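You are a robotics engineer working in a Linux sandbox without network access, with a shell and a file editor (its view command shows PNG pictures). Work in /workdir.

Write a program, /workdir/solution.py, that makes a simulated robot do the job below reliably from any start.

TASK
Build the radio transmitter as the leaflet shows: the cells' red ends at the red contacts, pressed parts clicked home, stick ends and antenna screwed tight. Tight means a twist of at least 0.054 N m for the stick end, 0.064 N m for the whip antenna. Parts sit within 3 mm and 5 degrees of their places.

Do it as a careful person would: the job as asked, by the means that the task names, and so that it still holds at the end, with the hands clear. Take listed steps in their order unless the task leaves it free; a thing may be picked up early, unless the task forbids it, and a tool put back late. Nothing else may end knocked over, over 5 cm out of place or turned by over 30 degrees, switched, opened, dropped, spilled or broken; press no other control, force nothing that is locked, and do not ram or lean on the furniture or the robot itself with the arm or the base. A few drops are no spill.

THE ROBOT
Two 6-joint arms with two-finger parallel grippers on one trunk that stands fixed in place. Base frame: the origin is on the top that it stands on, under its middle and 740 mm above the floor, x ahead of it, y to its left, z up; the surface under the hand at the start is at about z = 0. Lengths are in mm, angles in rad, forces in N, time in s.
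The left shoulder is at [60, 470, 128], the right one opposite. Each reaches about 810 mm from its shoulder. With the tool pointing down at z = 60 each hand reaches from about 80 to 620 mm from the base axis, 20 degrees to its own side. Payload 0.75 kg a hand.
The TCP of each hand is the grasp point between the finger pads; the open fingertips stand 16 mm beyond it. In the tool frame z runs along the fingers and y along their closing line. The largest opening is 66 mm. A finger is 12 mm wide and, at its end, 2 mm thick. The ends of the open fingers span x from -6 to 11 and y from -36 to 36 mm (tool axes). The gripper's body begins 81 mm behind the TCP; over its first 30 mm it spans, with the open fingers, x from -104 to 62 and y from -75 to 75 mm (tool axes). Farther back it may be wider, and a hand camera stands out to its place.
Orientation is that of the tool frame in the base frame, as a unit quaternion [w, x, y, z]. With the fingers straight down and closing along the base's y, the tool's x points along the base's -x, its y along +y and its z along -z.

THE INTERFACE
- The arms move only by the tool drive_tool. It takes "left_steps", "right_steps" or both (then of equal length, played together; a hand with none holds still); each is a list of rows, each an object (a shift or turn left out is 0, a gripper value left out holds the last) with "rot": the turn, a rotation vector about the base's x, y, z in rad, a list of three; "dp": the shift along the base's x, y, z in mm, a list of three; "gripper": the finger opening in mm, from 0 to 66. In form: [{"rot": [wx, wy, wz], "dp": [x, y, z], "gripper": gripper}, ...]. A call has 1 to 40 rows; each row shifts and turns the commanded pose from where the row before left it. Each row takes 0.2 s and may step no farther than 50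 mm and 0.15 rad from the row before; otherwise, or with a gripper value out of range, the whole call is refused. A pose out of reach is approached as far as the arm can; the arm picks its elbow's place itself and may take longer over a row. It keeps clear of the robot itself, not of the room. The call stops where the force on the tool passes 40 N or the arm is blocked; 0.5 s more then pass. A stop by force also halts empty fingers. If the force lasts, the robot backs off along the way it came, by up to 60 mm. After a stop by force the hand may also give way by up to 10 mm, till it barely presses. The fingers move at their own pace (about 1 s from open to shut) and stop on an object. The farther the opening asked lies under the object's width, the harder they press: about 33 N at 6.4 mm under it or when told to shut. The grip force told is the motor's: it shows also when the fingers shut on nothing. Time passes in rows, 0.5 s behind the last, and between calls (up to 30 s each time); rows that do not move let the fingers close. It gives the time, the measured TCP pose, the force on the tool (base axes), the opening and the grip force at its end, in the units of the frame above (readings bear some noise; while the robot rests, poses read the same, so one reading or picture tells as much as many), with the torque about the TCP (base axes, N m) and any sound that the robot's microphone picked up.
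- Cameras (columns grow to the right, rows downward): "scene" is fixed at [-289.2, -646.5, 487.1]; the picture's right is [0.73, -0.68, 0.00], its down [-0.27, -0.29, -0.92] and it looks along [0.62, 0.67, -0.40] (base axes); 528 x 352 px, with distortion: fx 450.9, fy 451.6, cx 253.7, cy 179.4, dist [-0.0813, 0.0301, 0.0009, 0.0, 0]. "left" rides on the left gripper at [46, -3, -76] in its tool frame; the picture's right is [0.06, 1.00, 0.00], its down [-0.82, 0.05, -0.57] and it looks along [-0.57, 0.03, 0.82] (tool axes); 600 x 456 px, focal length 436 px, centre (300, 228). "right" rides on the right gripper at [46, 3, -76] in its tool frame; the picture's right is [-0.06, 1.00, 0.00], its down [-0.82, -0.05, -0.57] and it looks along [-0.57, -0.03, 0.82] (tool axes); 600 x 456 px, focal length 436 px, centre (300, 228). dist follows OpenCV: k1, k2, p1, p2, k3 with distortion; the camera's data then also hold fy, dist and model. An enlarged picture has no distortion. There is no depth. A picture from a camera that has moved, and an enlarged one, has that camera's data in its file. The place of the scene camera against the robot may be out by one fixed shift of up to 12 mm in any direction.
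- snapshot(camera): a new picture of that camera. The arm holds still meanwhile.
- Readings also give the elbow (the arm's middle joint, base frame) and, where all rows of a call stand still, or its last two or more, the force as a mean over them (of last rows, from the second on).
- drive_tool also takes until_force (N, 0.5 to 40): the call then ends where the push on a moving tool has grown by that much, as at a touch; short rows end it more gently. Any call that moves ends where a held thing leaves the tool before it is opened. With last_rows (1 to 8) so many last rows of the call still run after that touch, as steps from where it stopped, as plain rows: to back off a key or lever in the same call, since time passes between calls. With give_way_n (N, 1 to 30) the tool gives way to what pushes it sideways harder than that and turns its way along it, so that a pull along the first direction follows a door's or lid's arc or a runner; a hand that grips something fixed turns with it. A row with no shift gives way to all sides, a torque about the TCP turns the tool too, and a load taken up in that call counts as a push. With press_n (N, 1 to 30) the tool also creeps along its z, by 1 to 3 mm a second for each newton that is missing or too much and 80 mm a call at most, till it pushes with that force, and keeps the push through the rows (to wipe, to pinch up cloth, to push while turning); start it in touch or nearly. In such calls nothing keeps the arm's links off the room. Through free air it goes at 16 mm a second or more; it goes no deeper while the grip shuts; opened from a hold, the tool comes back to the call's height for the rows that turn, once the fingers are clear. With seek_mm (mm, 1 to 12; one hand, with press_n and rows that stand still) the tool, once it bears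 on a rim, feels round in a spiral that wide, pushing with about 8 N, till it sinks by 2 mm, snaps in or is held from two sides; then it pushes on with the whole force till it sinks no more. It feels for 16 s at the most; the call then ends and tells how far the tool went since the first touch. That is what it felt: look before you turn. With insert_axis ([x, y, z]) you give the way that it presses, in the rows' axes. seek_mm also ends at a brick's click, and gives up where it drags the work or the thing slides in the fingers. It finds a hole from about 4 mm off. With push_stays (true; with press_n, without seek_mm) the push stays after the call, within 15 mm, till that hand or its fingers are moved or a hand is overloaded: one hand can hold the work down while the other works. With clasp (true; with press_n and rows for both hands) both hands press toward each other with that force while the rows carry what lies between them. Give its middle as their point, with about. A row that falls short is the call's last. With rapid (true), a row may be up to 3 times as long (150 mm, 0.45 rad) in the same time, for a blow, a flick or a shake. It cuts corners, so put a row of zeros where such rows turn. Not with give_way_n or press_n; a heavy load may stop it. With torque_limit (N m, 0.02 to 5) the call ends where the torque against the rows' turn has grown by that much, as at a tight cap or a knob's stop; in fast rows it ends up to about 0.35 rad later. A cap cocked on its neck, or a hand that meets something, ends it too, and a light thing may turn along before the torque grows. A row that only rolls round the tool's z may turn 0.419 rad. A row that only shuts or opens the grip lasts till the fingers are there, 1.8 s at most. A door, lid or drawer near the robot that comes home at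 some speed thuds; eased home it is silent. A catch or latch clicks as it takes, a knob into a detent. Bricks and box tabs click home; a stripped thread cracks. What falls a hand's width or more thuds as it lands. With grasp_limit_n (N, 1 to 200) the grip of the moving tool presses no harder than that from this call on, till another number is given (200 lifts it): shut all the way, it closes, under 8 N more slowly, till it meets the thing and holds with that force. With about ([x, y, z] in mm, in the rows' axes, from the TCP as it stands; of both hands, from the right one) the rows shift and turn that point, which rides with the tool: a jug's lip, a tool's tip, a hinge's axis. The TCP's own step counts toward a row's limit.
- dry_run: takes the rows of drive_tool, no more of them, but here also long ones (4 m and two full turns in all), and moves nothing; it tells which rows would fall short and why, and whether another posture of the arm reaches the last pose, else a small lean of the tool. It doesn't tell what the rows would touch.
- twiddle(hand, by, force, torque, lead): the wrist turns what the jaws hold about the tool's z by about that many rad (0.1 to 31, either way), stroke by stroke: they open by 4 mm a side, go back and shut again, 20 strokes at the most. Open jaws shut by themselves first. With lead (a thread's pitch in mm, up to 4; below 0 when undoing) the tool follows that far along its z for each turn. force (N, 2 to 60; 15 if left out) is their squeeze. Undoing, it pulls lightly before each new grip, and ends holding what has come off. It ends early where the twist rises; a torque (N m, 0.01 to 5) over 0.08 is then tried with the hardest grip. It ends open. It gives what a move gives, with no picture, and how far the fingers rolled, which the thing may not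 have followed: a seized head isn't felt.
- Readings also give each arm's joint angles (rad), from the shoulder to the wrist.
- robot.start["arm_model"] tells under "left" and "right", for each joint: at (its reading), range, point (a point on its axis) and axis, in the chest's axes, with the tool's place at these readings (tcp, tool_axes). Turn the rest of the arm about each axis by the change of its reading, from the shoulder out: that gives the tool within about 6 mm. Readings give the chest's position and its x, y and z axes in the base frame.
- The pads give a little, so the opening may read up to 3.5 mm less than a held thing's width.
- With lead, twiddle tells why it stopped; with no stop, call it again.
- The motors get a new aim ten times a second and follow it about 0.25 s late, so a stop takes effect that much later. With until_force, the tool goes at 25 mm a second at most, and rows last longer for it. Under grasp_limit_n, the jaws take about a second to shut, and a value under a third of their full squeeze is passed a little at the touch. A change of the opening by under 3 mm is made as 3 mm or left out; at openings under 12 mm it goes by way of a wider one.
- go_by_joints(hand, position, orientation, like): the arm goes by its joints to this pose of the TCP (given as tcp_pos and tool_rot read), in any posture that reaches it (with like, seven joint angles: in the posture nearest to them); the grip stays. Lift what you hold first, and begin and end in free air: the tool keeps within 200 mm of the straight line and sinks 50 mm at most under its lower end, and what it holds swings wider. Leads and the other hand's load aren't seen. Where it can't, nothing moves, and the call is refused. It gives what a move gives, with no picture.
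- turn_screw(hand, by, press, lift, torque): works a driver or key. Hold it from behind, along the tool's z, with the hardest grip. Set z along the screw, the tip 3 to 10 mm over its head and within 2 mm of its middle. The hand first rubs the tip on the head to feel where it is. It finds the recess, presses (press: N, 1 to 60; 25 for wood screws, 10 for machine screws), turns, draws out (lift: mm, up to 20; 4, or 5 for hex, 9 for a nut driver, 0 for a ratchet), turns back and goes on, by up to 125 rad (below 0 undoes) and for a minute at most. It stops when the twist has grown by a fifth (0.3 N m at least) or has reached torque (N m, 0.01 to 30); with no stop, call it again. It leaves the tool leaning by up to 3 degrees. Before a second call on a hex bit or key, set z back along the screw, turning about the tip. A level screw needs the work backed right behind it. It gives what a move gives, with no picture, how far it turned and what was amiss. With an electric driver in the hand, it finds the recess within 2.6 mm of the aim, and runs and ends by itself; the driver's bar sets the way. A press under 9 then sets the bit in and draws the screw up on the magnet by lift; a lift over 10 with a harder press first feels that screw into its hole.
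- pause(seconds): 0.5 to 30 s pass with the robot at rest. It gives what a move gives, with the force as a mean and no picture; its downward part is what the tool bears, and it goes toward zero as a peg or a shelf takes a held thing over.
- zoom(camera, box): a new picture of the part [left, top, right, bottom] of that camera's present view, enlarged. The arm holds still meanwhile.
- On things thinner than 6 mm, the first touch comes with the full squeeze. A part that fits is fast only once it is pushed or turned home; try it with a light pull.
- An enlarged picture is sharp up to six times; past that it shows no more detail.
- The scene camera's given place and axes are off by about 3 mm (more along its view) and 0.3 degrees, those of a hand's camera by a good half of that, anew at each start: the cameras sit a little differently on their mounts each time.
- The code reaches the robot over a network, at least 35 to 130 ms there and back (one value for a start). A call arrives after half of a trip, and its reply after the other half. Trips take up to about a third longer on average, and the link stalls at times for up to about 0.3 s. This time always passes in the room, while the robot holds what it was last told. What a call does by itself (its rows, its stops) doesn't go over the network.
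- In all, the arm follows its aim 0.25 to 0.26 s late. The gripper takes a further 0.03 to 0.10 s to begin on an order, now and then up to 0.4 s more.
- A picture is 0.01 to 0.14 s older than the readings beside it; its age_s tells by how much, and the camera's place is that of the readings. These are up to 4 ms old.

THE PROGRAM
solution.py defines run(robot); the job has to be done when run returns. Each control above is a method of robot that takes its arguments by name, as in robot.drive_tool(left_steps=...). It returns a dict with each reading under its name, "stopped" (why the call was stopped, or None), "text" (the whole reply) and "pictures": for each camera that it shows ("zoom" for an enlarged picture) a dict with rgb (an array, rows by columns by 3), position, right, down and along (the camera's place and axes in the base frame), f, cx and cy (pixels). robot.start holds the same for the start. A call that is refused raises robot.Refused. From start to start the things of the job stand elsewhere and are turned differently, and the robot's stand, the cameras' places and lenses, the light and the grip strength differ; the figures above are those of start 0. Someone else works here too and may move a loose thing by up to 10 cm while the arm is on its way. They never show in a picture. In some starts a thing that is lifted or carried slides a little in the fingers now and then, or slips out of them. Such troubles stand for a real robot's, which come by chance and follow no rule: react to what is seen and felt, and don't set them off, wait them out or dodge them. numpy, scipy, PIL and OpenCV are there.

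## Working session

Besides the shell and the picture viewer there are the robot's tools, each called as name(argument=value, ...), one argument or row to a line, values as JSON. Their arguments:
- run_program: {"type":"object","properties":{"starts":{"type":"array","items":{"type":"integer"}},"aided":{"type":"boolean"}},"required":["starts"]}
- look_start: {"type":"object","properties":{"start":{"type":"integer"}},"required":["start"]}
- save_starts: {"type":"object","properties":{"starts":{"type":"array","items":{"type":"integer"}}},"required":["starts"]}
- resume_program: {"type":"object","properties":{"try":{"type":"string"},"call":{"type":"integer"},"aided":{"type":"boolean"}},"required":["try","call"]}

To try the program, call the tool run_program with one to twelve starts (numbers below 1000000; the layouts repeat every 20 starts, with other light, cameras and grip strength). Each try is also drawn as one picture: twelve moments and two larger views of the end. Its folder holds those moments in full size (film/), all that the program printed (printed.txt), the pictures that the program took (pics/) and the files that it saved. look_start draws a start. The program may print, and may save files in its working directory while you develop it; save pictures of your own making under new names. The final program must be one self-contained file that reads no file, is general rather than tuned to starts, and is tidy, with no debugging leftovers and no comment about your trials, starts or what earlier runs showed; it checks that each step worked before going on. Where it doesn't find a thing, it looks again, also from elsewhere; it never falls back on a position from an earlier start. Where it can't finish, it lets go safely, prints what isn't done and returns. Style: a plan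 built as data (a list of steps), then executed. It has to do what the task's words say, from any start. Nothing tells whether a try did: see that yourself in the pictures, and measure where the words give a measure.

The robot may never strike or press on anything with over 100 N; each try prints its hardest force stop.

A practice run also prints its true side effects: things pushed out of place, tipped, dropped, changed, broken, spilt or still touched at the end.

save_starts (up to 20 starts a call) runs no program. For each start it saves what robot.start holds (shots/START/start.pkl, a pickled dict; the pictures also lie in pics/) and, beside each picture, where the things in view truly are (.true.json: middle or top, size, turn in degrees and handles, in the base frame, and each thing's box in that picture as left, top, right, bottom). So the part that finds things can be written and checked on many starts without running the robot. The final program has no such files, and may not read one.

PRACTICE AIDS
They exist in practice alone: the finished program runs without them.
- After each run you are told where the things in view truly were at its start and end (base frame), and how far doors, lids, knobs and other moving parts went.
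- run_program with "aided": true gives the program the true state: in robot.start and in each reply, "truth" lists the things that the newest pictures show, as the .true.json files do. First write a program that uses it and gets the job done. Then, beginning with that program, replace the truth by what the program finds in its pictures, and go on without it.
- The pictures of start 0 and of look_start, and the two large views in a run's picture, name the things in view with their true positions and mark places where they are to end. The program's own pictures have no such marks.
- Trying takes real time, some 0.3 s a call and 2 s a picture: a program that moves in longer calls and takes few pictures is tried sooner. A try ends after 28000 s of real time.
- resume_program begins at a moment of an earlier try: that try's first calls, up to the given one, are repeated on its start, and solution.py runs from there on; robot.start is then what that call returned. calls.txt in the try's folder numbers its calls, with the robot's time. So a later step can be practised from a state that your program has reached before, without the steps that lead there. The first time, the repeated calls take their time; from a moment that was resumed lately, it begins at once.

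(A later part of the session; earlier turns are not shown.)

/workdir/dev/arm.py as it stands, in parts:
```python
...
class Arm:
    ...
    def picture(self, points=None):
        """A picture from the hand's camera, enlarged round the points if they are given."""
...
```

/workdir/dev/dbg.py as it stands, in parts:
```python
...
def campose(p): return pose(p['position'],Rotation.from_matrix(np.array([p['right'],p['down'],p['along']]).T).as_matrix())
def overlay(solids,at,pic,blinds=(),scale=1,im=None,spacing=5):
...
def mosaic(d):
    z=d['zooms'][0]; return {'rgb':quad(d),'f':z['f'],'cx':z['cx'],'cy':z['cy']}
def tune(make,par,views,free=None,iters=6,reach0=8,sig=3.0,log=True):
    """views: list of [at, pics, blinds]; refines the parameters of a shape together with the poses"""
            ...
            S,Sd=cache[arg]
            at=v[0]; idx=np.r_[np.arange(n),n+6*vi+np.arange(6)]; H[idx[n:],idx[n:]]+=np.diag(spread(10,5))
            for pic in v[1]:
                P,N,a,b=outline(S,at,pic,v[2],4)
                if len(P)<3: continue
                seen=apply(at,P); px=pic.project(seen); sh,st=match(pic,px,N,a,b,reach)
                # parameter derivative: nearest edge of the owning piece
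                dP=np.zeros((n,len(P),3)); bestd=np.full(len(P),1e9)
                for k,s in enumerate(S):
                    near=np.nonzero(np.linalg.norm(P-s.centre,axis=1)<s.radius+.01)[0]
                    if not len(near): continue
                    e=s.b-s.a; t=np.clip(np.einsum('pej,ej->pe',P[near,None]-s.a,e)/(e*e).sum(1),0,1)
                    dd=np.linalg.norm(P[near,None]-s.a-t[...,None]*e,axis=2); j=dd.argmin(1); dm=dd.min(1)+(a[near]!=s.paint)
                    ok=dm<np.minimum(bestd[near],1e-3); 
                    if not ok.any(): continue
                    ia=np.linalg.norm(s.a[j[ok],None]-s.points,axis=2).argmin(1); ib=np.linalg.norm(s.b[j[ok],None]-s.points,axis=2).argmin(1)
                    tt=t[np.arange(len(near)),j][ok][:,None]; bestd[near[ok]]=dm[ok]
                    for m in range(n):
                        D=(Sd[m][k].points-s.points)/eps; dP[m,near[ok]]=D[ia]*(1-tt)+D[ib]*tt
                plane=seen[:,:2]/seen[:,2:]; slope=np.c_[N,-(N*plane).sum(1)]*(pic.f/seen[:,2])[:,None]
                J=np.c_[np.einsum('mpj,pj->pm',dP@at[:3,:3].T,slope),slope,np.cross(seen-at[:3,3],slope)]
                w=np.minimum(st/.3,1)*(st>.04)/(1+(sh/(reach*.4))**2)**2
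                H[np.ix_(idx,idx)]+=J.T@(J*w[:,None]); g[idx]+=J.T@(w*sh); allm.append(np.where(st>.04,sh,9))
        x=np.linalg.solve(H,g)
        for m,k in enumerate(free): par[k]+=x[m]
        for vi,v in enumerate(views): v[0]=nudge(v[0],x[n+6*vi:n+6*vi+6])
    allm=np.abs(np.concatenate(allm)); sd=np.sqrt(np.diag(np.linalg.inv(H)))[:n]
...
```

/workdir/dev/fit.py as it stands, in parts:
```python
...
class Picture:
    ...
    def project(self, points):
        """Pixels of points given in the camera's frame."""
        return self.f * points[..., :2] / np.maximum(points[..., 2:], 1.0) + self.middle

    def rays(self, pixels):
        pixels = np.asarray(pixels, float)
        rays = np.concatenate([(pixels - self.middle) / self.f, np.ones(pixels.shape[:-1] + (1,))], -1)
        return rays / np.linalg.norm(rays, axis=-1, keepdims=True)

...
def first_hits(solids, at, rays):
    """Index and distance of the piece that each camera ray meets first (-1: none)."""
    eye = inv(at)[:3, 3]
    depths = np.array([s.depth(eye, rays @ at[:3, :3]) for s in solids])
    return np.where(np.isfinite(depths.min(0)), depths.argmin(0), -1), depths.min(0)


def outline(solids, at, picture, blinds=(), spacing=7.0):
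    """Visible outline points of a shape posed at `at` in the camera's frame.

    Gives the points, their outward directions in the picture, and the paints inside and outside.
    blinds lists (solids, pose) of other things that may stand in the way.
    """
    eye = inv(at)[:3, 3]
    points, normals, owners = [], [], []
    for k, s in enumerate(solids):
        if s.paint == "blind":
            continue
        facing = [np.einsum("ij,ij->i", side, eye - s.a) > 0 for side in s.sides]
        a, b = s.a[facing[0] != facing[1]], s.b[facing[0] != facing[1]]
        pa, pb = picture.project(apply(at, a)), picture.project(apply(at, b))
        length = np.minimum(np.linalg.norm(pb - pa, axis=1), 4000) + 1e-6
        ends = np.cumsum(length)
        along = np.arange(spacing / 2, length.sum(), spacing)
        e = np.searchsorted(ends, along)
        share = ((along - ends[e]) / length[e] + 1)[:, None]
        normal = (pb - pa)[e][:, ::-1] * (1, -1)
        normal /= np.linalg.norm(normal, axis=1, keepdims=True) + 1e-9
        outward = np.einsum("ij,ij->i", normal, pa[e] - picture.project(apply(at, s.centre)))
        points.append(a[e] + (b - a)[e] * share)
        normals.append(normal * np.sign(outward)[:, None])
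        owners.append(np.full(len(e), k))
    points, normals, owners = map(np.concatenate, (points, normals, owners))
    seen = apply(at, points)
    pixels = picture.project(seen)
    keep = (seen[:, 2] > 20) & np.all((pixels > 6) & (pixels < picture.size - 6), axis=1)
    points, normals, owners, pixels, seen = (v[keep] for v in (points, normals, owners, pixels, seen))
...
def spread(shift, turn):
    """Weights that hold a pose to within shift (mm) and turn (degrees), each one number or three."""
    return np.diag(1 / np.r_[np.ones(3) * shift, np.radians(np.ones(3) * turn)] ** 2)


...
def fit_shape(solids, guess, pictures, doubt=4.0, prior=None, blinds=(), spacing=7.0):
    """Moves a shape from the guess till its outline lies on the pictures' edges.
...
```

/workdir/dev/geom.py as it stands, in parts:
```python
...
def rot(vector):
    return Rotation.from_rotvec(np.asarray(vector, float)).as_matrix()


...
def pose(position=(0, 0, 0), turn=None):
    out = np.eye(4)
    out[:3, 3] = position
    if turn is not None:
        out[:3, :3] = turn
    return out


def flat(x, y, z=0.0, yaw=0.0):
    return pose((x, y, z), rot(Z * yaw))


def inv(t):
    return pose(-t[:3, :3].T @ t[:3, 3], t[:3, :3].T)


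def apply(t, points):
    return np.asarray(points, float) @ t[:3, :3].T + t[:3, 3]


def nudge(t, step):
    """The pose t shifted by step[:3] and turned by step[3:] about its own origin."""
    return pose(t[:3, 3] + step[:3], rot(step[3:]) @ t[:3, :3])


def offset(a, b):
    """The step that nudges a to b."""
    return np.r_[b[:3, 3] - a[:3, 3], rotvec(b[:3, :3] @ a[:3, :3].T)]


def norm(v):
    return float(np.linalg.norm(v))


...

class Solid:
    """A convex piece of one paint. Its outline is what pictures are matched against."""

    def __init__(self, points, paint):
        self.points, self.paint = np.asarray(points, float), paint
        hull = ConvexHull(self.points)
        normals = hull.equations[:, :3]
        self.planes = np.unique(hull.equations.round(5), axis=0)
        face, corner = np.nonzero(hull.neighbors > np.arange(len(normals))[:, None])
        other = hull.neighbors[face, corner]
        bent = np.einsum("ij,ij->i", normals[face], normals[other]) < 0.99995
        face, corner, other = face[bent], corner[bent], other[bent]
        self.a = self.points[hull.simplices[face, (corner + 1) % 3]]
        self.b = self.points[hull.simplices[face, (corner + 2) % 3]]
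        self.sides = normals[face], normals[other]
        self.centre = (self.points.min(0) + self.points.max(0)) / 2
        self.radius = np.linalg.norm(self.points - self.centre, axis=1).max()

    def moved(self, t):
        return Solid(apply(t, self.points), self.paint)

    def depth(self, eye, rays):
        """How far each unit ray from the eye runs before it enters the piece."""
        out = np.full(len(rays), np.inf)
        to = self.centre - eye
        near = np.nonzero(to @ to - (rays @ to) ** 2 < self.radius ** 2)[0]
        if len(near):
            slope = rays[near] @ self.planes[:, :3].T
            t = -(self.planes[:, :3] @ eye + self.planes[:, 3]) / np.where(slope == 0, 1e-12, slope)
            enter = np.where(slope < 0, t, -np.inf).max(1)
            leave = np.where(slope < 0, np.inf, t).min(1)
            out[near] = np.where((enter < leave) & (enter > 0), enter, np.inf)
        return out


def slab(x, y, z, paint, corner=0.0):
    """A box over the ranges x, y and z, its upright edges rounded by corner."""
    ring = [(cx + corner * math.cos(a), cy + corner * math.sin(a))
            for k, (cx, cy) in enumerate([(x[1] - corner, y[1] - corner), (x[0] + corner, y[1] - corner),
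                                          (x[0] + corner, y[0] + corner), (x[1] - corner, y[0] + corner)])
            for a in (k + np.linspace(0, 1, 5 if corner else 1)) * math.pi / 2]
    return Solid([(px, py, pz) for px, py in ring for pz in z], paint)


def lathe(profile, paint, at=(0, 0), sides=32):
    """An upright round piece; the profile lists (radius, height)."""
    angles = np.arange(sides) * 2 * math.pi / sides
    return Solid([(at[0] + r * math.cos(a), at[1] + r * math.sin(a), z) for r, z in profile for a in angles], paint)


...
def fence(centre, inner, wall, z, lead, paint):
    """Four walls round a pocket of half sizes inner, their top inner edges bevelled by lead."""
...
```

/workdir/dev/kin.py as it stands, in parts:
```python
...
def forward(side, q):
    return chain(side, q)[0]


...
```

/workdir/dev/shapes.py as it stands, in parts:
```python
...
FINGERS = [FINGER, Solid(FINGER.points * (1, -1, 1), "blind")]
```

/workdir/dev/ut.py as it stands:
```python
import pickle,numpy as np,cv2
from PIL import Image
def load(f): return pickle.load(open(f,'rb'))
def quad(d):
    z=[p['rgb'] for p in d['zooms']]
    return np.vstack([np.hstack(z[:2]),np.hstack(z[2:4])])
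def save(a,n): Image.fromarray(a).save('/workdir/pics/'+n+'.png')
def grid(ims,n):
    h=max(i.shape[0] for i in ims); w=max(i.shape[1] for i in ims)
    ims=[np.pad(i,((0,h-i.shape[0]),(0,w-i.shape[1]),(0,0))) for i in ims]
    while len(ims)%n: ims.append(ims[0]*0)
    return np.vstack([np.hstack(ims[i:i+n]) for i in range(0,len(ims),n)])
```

View /workdir/pics/a.png

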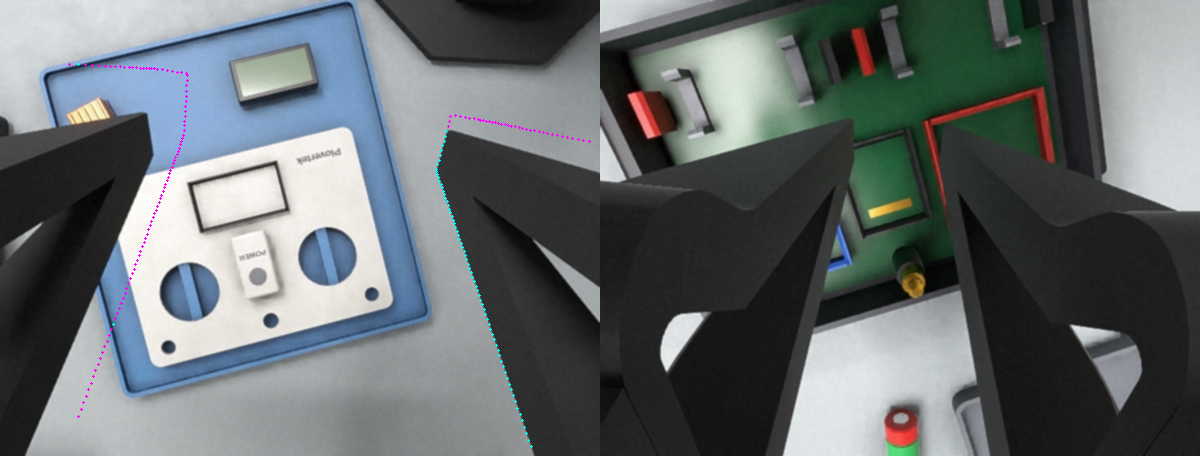

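```bash
cd /workdir/dev; python3 - <<'E'
from dbg import *
np.set_printoptions(precision=2,suppress=True,linewidth=200)
D=load('../runs/008_start0/shots.pkl'); M=D['cal']['left'][1]; print(M[:3,3])
def bp(u,v,y):
    r=M[:3,:3]@np.array([(u-300)/436,(v-228)/436,1]); return M[:3,3]+r*(y-M[1,3])/r[1]
for p in [(146,113),(153,155),(25,456),(0,190),(112,178)]: print(p,bp(*p,-33))
for p in [(450,131),(437,170),(533,456),(600,205),(474,197)]: print(p,bp(*p,33))
for p in [(253,119),(254,158),(200,456)]: print(p,bp(*p,-10))
for p in [(342,124),(339,163),(383,456)]: print(p,bp(*p,10))
E
```

```text
[ 44.9   -2.65 -75.94]
(146, 113) [  9.95 -33.    12.53]
(153, 155) [  0.04 -33.    13.06]
(25, 456) [-10.57 -33.   -48.54]
(0, 190) [ 19.66 -33.   -35.97]
(112, 178) [  6.53 -33.    -9.41]
(450, 131) [ 8.48 33.   16.21]
(437, 170) [-2.04 33.   17.63]
(533, 456) [-13.34  33.   -44.96]
(600, 205) [ 20.51  33.   -33.81]
(474, 197) [ 3.81 33.   -4.51]
(253, 119) [ 12.72 -10.     5.67]
(254, 158) [  3.26 -10.     7.9 ]
(200, 456) [  0.63 -10.   -53.52]
(342, 124) [ 4.55 10.   26.56]
(339, 163) [-4.3  10.   22.98]
(383, 456) [ -5.19  10.   -49.89]
```

```bash
cd /workdir/dev; cat > m_finger.py <<'E'
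from dbg import *
np.set_printoptions(precision=2,suppress=True,linewidth=200)
def make(p,w):
    h=p['h']
    P=np.array([(h,0,16),(-h,0,16),(h,p['t0'],16),(-h,p['t0'],16),(p['a1'],0,-30),(-p['a2'],0,-30),(p['c'],p['t'],-30),(-p['a2'],p['t'],-30)])+[3,0,0]
    return [Solid((P+[0,w/2+p['g'],0])*[1,s,1],'black') for s in(1,-1)]+[slab((-80,40),(s*(w/2-1),s*120)[::s],(-70,-30),'blind') for s in(1,-1)]
if __name__=='__main__':
    D=load('../runs/008_start0/shots.pkl'); V=[]
    S=[s for s in D['shots'] if s['side']=='left' and s['name'] in('survey','fingers')]
    for s in S: V.append([inv(D['cal']['left'][1]),[Picture(p) for p in s['pics'][:1]],[],s['width']])
    par=dict(h=5.2,t0=2,a1=16,a2=13,c=16,t=15,g=0)
    for v in V: v[0]=fit_shape(make(par,v[3]),v[0],v[1],2,prior=(v[0],spread(1.5,.3))).at
    par=tune(make,par,V,free=['h','a1','a2','t'],iters=4,reach0=14,sig=3)
    for v,s in zip(V,S): v[1]=[Picture(p) for p in s['pics'][1:]]
    par=tune(make,par,V,iters=6,reach0=12,sig=2)
    for v in V: print(v[3],offset(D['cal']['left'][1],inv(v[0]))*[1,1,1,57,57,57])
    save(grid([overlay(make(par,V[i][3]),V[i][0],Picture(S[i]['pics'][0])) for i in(1,4)],2),'a')
E
python3 m_finger.py
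```

```text
inl 0.66 med 0.29 h=4.99, a1=10.28?, a2=14.87?, t=5.16?
inl 0.69 med 0.15 h=5.12, t0=1.60, a1=10.28?, a2=12.10?, c=18.24?, t=9.09?, g=0.33
66.0 [ 1.02  0.32 -0.45 -0.06 -0.85 -0.31]
66.0 [ 1.1   0.79 -0.11 -0.01 -0.86  0.02]
66.0 [ 1.11  0.67 -0.22 -0.08 -0.85 -0.01]
40.0 [ 0.73  3.89  0.23  1.83 -0.7   0.41]
20.0 [-21.44   2.72 -14.03   0.32  12.87   2.03]
```

View /workdir/pics/a.png

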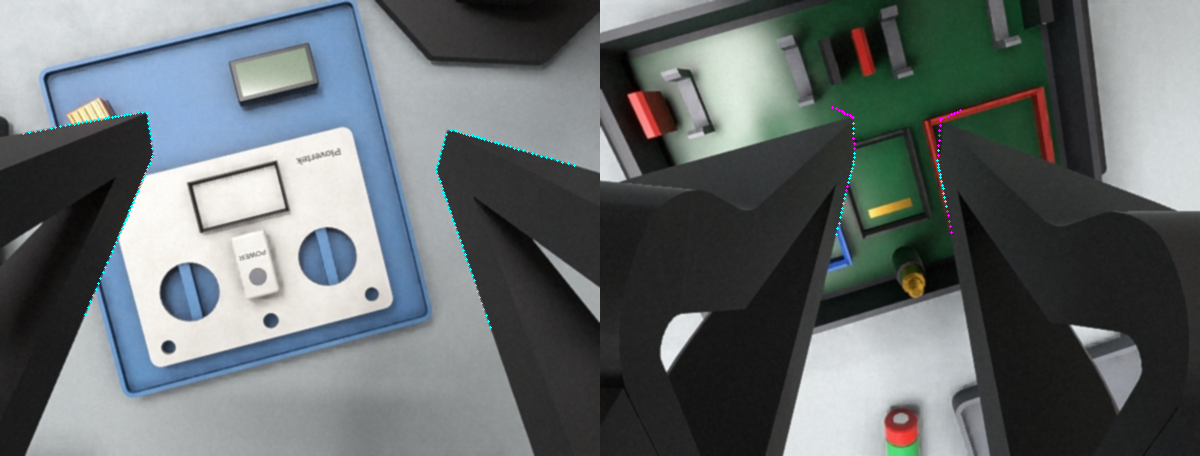

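```bash
cd /workdir/dev; python3 - <<'E'
from ut import *
def z(n,k=0): return cv2.resize(load(f'../runs/005_start0/{n}.pkl')['zooms'][k]['rgb'],None,fx=.66,fy=.66,interpolation=cv2.INTER_AREA)
save(grid([z(n) for n in('red1','red2','red3','module0','module1','module2','screen0','screen1','screen2','knob0','knob1','ant1','cell0','cell1','cell2','ant0')],4),'a')
E
```

```text
(no output)
```

View /workdir/pics/a.png

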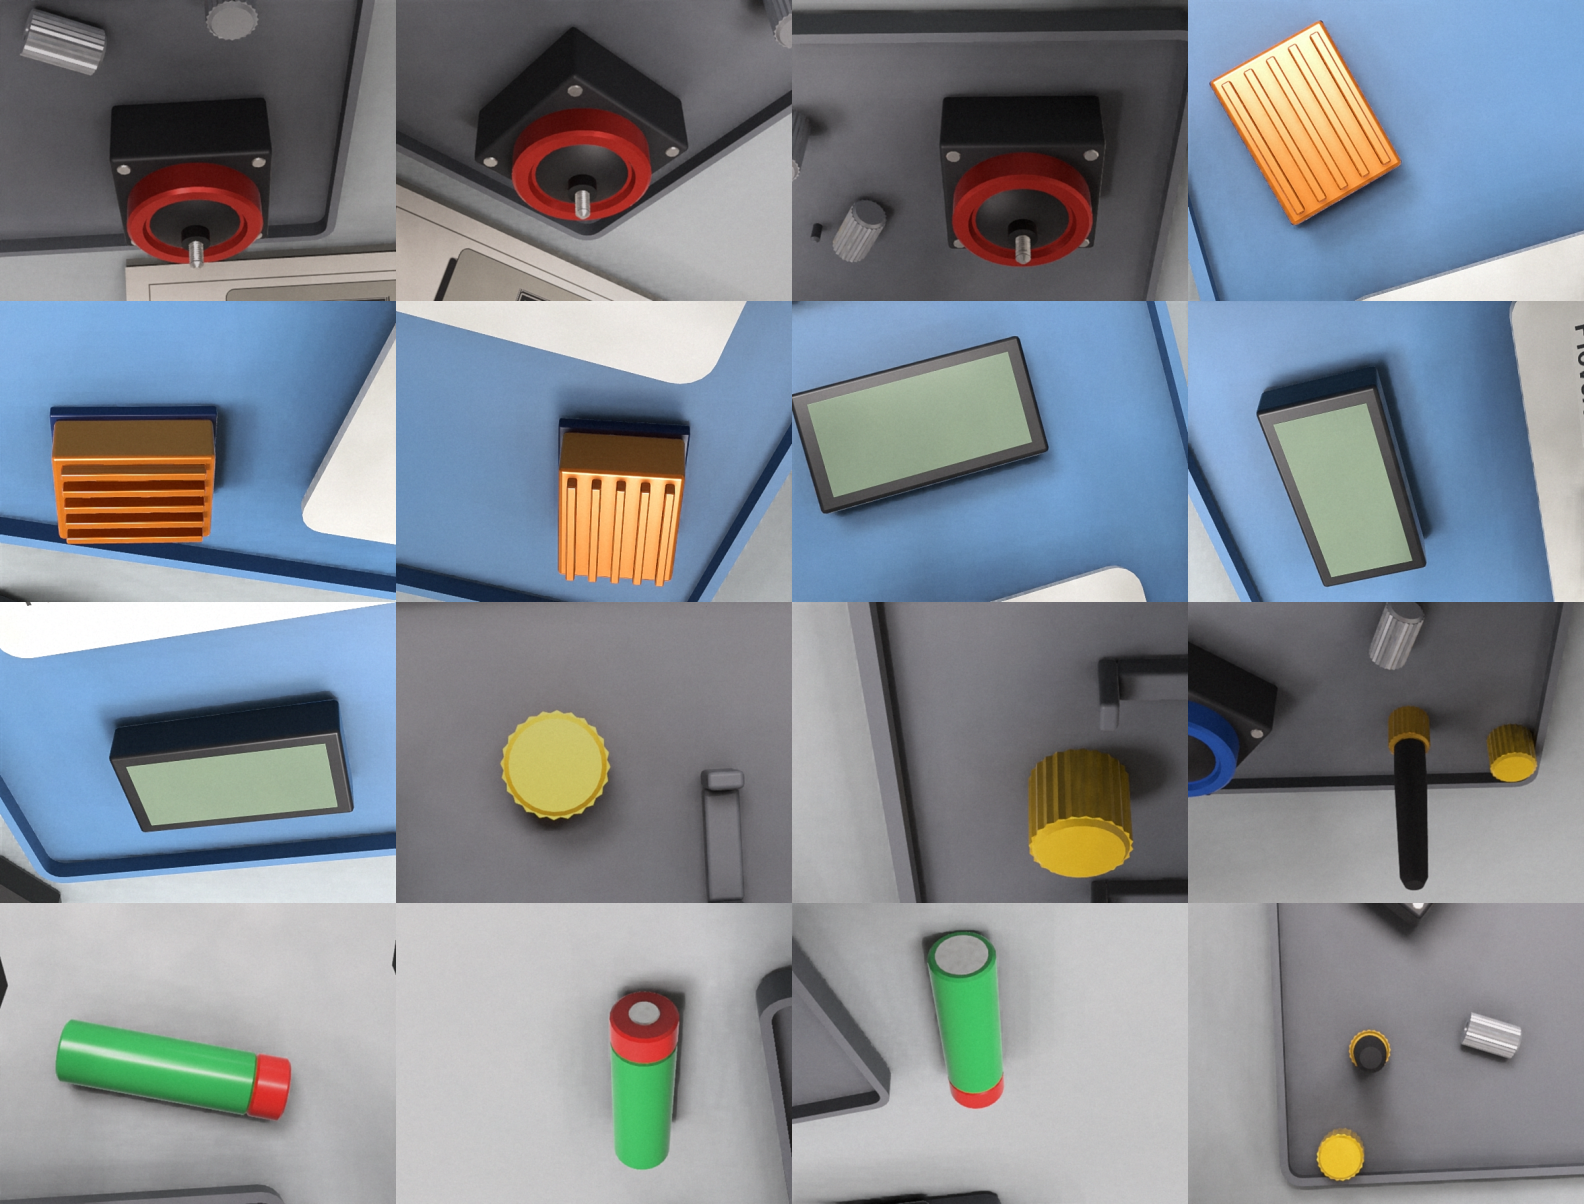

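```bash
cd /workdir/dev; python3 - <<'E'
from ut import *
def z(n,k=0): return cv2.resize(load(f'../runs/005_start0/{n}.pkl')['zooms'][k]['rgb'],None,fx=.66,fy=.66,interpolation=cv2.INTER_AREA)
def q(n): 
    d=load(f'../runs/005_start0/{n}.pkl'); a=quad(d) if len(d['zooms'])>=4 else d['zooms'][0]['rgb']; return cv2.resize(a,(792,602),interpolation=cv2.INTER_AREA)
save(np.vstack([grid([q('plate0'),q('plate2')],2),grid([z(n) for n in('stickup0','stickup1','stickly0','stickly1','stickly2','stickly3','stickly4','red0')],4)]),'a')
E
```

```text
(no output)
```

View /workdir/pics/a.png

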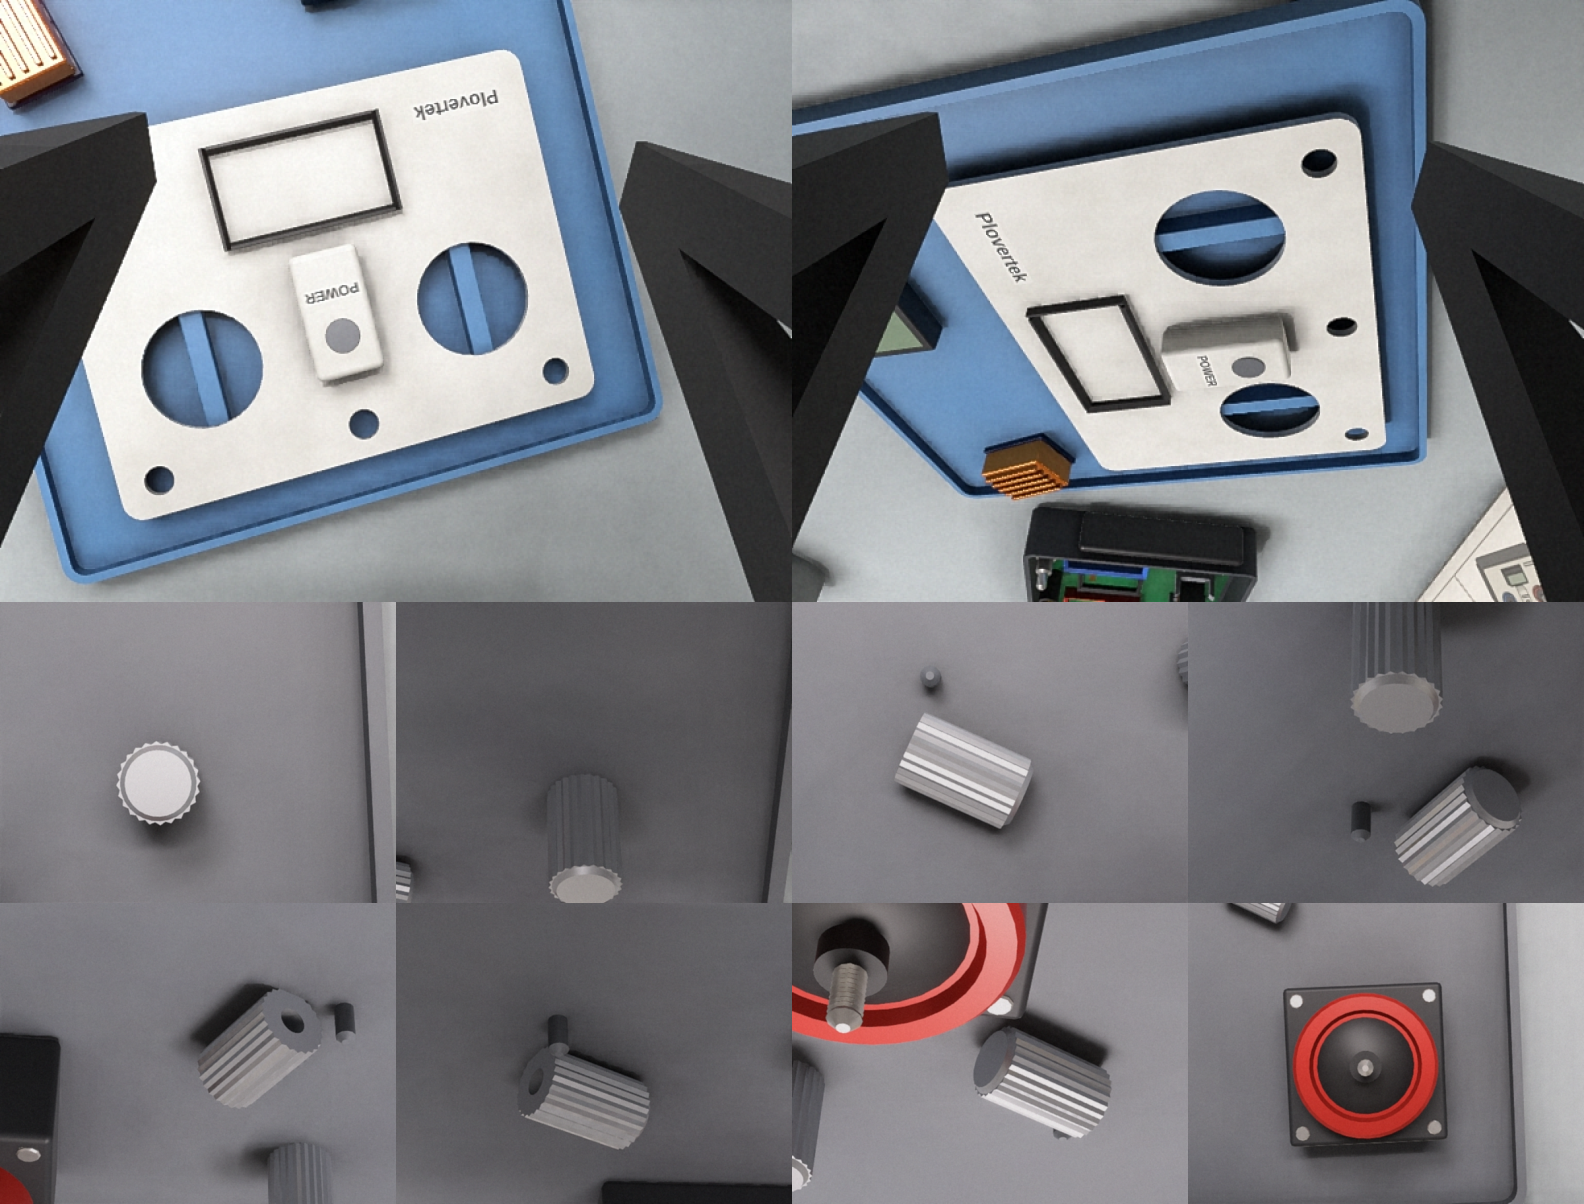

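```bash
cd /workdir/dev; python3 - <<'E'
s=open('geom.py').read()
a=s.index('class Solid:'); b=s.index('def slab(')
s=s[:a]+'''class Solid:
    """A convex piece of one paint, less its holes. Its outline is what pictures are matched against."""

    def __init__(self, points, paint, holes=()):
        self.points, self.paint, self.holes = np.asarray(points, float), paint, list(holes)
        hull = ConvexHull(self.points)
        normals = hull.equations[:, :3]
        self.planes = np.unique(hull.equations.round(5), axis=0)
        face, corner = np.nonzero(hull.neighbors > np.arange(len(normals))[:, None])
        other = hull.neighbors[face, corner]
        bent = np.einsum("ij,ij->i", normals[face], normals[other]) < 0.99995
        face, corner, other = face[bent], corner[bent], other[bent]
        self.a = self.points[hull.simplices[face, (corner + 1) % 3]]
        self.b = self.points[hull.simplices[face, (corner + 2) % 3]]
        self.sides = normals[face], normals[other]
        self.centre = (self.points.min(0) + self.points.max(0)) / 2
        self.radius = np.linalg.norm(self.points - self.centre, axis=1).max()

    def moved(self, t):
        return Solid(apply(t, self.points), self.paint, [hole.moved(t) for hole in self.holes])

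    def span(self, eye, rays):
        """How far each unit ray from the eye runs till it enters the piece, and till it leaves it."""
        enter, leave = np.full((2, len(rays)), np.inf)
        to = self.centre - eye
        near = np.nonzero(to @ to - (rays @ to) ** 2 < self.radius ** 2)[0]
        if len(near):
            slope = rays[near] @ self.planes[:, :3].T
            t = -(self.planes[:, :3] @ eye + self.planes[:, 3]) / np.where(slope == 0, 1e-12, slope)
            first, last = np.where(slope < 0, t, -np.inf).max(1), np.where(slope < 0, np.inf, t).min(1)
            for hole in self.holes:
                start, end = hole.span(eye, rays[near])
                first = np.where(start < first + 0.01, np.maximum(first, end), first)
            enter[near], leave[near] = np.where((first < last - 0.01) & (first > 0), first, np.inf), last
        return enter, leave

    def edges(self, eye):
        """The edges that may bound the piece as seen from the eye, a point beside each, and which side that is on."""
        facing = [np.einsum("ij,ij->i", side, eye - self.a) > 0 for side in self.sides]
        yield self.a[facing[0] != facing[1]], self.b[facing[0] != facing[1]], self.centre, 1
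        for hole in self.holes:
            mouth = np.einsum("ij,ij->i", *hole.sides) < 0.5
            yield hole.a[mouth], hole.b[mouth], hole.centre, -1

    def distance(self, points):
        """Roughly how far points lie outside the piece."""
        return (points @ self.planes[:, :3].T + self.planes[:, 3]).max(-1)


'''+s[b:]
s=s.replace('def slab(x, y, z, paint, corner=0.0):','def slab(x, y, z, paint, corner=0.0, holes=()):').replace('for px, py in ring for pz in z], paint)','for px, py in ring for pz in z], paint, holes)')
s=s.replace('def lathe(profile, paint, at=(0, 0), sides=32):','def lathe(profile, paint, at=(0, 0), sides=32, holes=()):').replace('''    return Solid([(at[0] + r * math.cos(a), at[1] + r * math.sin(a), z) for r, z in profile for a in angles], paint)''','''    return Solid([(at[0] + r * math.cos(a), at[1] + r * math.sin(a), z) for r, z in profile for a in angles],
                 paint, holes)''')
open('geom.py','w').write(s)
s=open('fit.py').read()
s=s.replace("s.depth(eye, rays @ at[:3, :3]) for s in solids","s.span(eye, rays @ at[:3, :3])[0] for s in solids")
s=s.replace('''    for k, s in enumerate(solids):
        if s.paint == "blind":
            continue
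        facing = [np.einsum("ij,ij->i", side, eye - s.a) > 0 for side in s.sides]
        a, b = s.a[facing[0] != facing[1]], s.b[facing[0] != facing[1]]
''','''    for k, (a, b, beside, side) in ((k, e) for k, s in enumerate(solids) if s.paint != "blind" for e in s.edges(eye)):
''').replace('''        outward = np.einsum("ij,ij->i", normal, pa[e] - picture.project(apply(at, s.centre)))''','''        outward = side * np.einsum("ij,ij->i", normal, pa[e] - picture.project(apply(at, beside)))''')
open('fit.py','w').write(s)
s=open('dbg.py').read()
s=s.replace("for k,s in enumerate(S):\n                    near","flatS=lambda L:[(x,y.paint) for y in L for x in [y]+y.holes]\n                F=flatS(S); Fd=[flatS(x) for x in Sd]\n                for k,(s,pt) in enumerate(F):\n                    near").replace("(a[near]!=s.paint)","(a[near]!=pt)").replace("Sd[m][k].points","Fd[m][k][0].points")
open('dbg.py','w').write(s)
E
cat > m_parts.py <<'E'
from dbg import *
from kin import *
import sys,glob
np.set_printoptions(precision=2,suppress=True,linewidth=200)
class N: 
    def __init__(s,d): s.__dict__.update(d)
def gimbal(p,paint='red'):
    p=N(p)
    return [slab((-p.w,p.w),(-p.w,p.w),(0,p.zb),'black',p.c),
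      lathe([(p.ro,p.zb),(p.ro,p.zr-p.ch),(p.ro-p.ch,p.zr)],paint,sides=48,holes=[lathe([(p.ri,p.zb),(p.ri,p.zr)],paint,sides=48)]),
      lathe([(p.rd,p.zb),(p.rd,p.zd),(p.rd*.7,p.zd+2.2),(4.5,p.zd+4)],'black'),lathe([(4.5,p.zd),(4.5,p.zc)],'black',sides=16),
      lathe([(p.rs,p.zc),(p.rs,p.zs-1.2),(p.rs-1.2,p.zs)],'steel',sides=16)]+[lathe([(p.rq,p.zb-1),(p.rq,p.zb+p.hq)],'white',(x*p.q,y*p.q),16) for x in(-1,1) for y in(-1,1)]
def module(p):
    p=N(p)
    return [slab((-p.x,p.x),(-p.y,p.y),(0,p.z0),'blue'),slab((-p.bx,p.bx),(-p.by,p.by),(p.z0,p.z1),'orange',.5)]+[slab((k*p.fp-p.fw,k*p.fp+p.fw),(-p.fy,p.fy),(p.z1,p.z2),'orange') for k in range(-2,3)]
def screen(p):
    p=N(p)
    return [slab((-p.x,p.x),(-p.y,p.y),(0,p.z),'black',p.c),slab((-p.lx+p.ox,p.lx+p.ox),(-p.ly+p.oy,p.ly+p.oy),(p.z-1,p.z+p.h),'green')]
def knob(p):
    p=N(p); return [lathe([(p.r0,0),(p.r,.6),(p.r,p.z1-.6),(p.r0,p.z1),(p.r1,p.z)],'yellow',sides=48)]
def stick(p):
    p=N(p); return [lathe([(p.r0,0),(p.r,.5),(p.r,p.z1-.5),(p.r0,p.z1),(p.r1,p.z)],'steel',sides=40)]
def antenna(p):
    p=N(p); return [lathe([(p.r0,0),(p.r,.6),(p.r,p.z1-.6),(p.r0,p.z1)],'yellow',sides=40),lathe([(p.w0,p.z1),(p.w1,p.z-p.ch),(p.w2,p.z)],'black')]
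def cell(p):
    p=N(p); return [lathe([(p.r-.8,-p.l),(p.r,.8-p.l),(p.r,p.m)],'green',sides=40),lathe([(p.rr,p.m),(p.rr,p.e-.8),(p.rr-.8,p.e)],'red',sides=40),lathe([(p.rb,p.e),(p.rb,p.eb)],'white',sides=24),lathe([(p.rn,-p.en),(p.rn,1-p.l)],'white')]
def plate(p):
    p=N(p); hole=lambda r,at,n: lathe([(r,0),(r,p.t)],'white',at,n)
    H=[hole(p.rg,(s*p.xg,p.yg),48) for s in(-1,1)]+[hole(p.rk,(s*p.xk,p.yk),24) for s in(-1,1)]+[hole(p.ra,(0,p.yk),24)]
    return [slab((-p.x,p.x),(-p.y,p.y),(0,p.t),'white',p.c,H),slab((-p.bx,p.bx),(p.b0,p.b1),(p.t,p.zb),'white',3),lathe([(p.rp,p.zb-1),(p.rp,p.zb+.05)],'black',(0,p.yp))]+fence((0,p.ys),(p.sx,p.sy),p.sw,(p.t,p.zs),(1.5,2.5),'black')
MODELS=dict(red=(gimbal,dict(w=23,zb=19,c=1.5,ro=20,ri=15.5,zr=29,ch=.8,rd=14,zd=25,zc=35,rs=2,zs=44,q=19,rq=2,hq=.3),['w']),
 module=(module,dict(x=14,y=18,z0=3,bx=13,by=17,z1=15,fp=5,fw=.9,fy=15,z2=18),['y']),
 screen=(screen,dict(x=29,y=15,z=12,c=1,lx=25.5,ly=11.5,ox=0,oy=0,h=.1),['x']),
 knob=(knob,dict(r=8.5,r0=8.2,r1=7.2,z1=14,z=15),['r']),
 ant=(antenna,dict(r=7.5,r0=7.2,z1=13,w0=5.8,w1=4,w2=2.5,z=69,ch=2),['z']),
 cell=(cell,dict(r=9,rr=9.1,l=32.3,m=22,e=31.5,rb=4,eb=32.5,rn=7,en=32.5),['en','eb']),
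 plate=(plate,dict(x=88,y=66,t=3,c=8,rg=21.5,xg=50,yg=20,rk=5,xk=74,yk=54,ra=5.5,bx=11,b0=-10,b1=34,zb=19,rp=6,yp=20,ys=-36,sx=29.5,sy=15.5,sw=2.5,zs=8),['x','xg','yg']))
from shapes import FINGERS
def eye_of(d):
    c=campose(d['pic']); r=d['read']; side=min(('left','right'),key=lambda h:norm(np.array(r[h+'_tcp_pos'])-c[:3,3]))
    s=1 if side=='right' else -1; q=np.array(r[side+'_joint angles'])[[0,1,3,4,5,6]]*[s,1,1,s,1,s]; m=inv(forward(side,q))@c
    b=np.radians([-1.0,.3,-.16,3.61,.75,-1.48] if s<0 else [.25,-1.0,1.8,1.8,-3.4,-1.15])
    return forward(side,q+b)@m,[([f],inv(m)@flat(0,sg*33)) for f,sg in zip(FINGERS,(1,-1))]
GUESS=dict(red=flat(395,-198,6,math.radians(-90)),module=flat(225,193,6,math.radians(120)),screen=flat(181,314,6,math.radians(-74)),knob=flat(238,-260,6),ant=flat(395,-344,6),
  cell=flat(169,-178,9,math.radians(76))@pose(turn=rot(Y*math.pi/2)),plate=flat(303,302,10,math.radians(-74)))
if __name__=='__main__':
    ims=[]; out={}
    for n in sys.argv[1:]:
        make,par,fix=MODELS[n]; V=[]
        for f in sorted(glob.glob(f'../runs/005_start0/{n}[0-9].pkl')):
            d=load(f); eye,bl=eye_of(d); pic=Picture(mosaic(d) if len(d['zooms'])>=4 else d['zooms'][0]); g=inv(eye)@GUESS[n]
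            best=max((fit_shape(make(par),nudge(g,np.array([dx,dy,0,0,0,0])),[pic],5,(g,spread(10,1.5)),bl) for dx in(-5,0,5) for dy in(-5,0,5)),key=lambda f:f.count)
            V.append([best.at,[pic],bl])
        par=tune(make,par,V,free=[k for k in par if k not in fix],iters=9,reach0=14,sig=1.5); out[n]=par
        ims+=[cv2.resize(overlay(make(par),v[0],v[1][0],v[2]),(600,456),interpolation=cv2.INTER_AREA) for v in V[1:3]][:2 if n=='plate' else 1]
    save(grid(ims,3),'a')
E
python3 m_parts.py red module screen knob ant cell plate
```

```text
inl 0.85 med 0.19 zb=20.92, c=0.59, ro=20.26, ri=16.00, zr=30.93, ch=1.19, rd=13.55, zd=28.75, zc=35.80, rs=2.07, zs=44.62, q=19.31, rq=1.91, hq=0.75
inl 0.76 med 0.19 x=14.12, z0=3.28, bx=13.07, by=17.05, z1=14.45, fp=5.06, fw=0.94, fy=15.08, z2=17.74
inl 0.93 med 0.08 y=14.88, z=11.20, c=0.17, lx=25.17, ly=11.57, ox=0.04, oy=0.09, h=0.81
inl 0.8 med 0.41 r0=8.27, r1=7.17?, z1=14.11, z=15.12?
inl 0.96 med 0.26 r=7.67, r0=7.32, z1=13.85, w0=5.87, w1=4.65, w2=3.01, ch=3.48?
inl 0.92 med 0.15 r=8.86, rr=8.99, l=32.52?, m=22.34, e=32.23, rb=4.09, rn=7.18?
inl 0.93 med 0.14 y=65.92, t=3.17, c=7.11, rg=20.91, rk=5.18, xk=74.06, yk=54.11, ra=5.59, bx=11.02?, b0=-8.48, b1=36.76?, zb=16.22, rp=5.97, yp=20.03, ys=-35.91, sx=29.49, sy=15.47, sw=2.59, zs=6.84
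```

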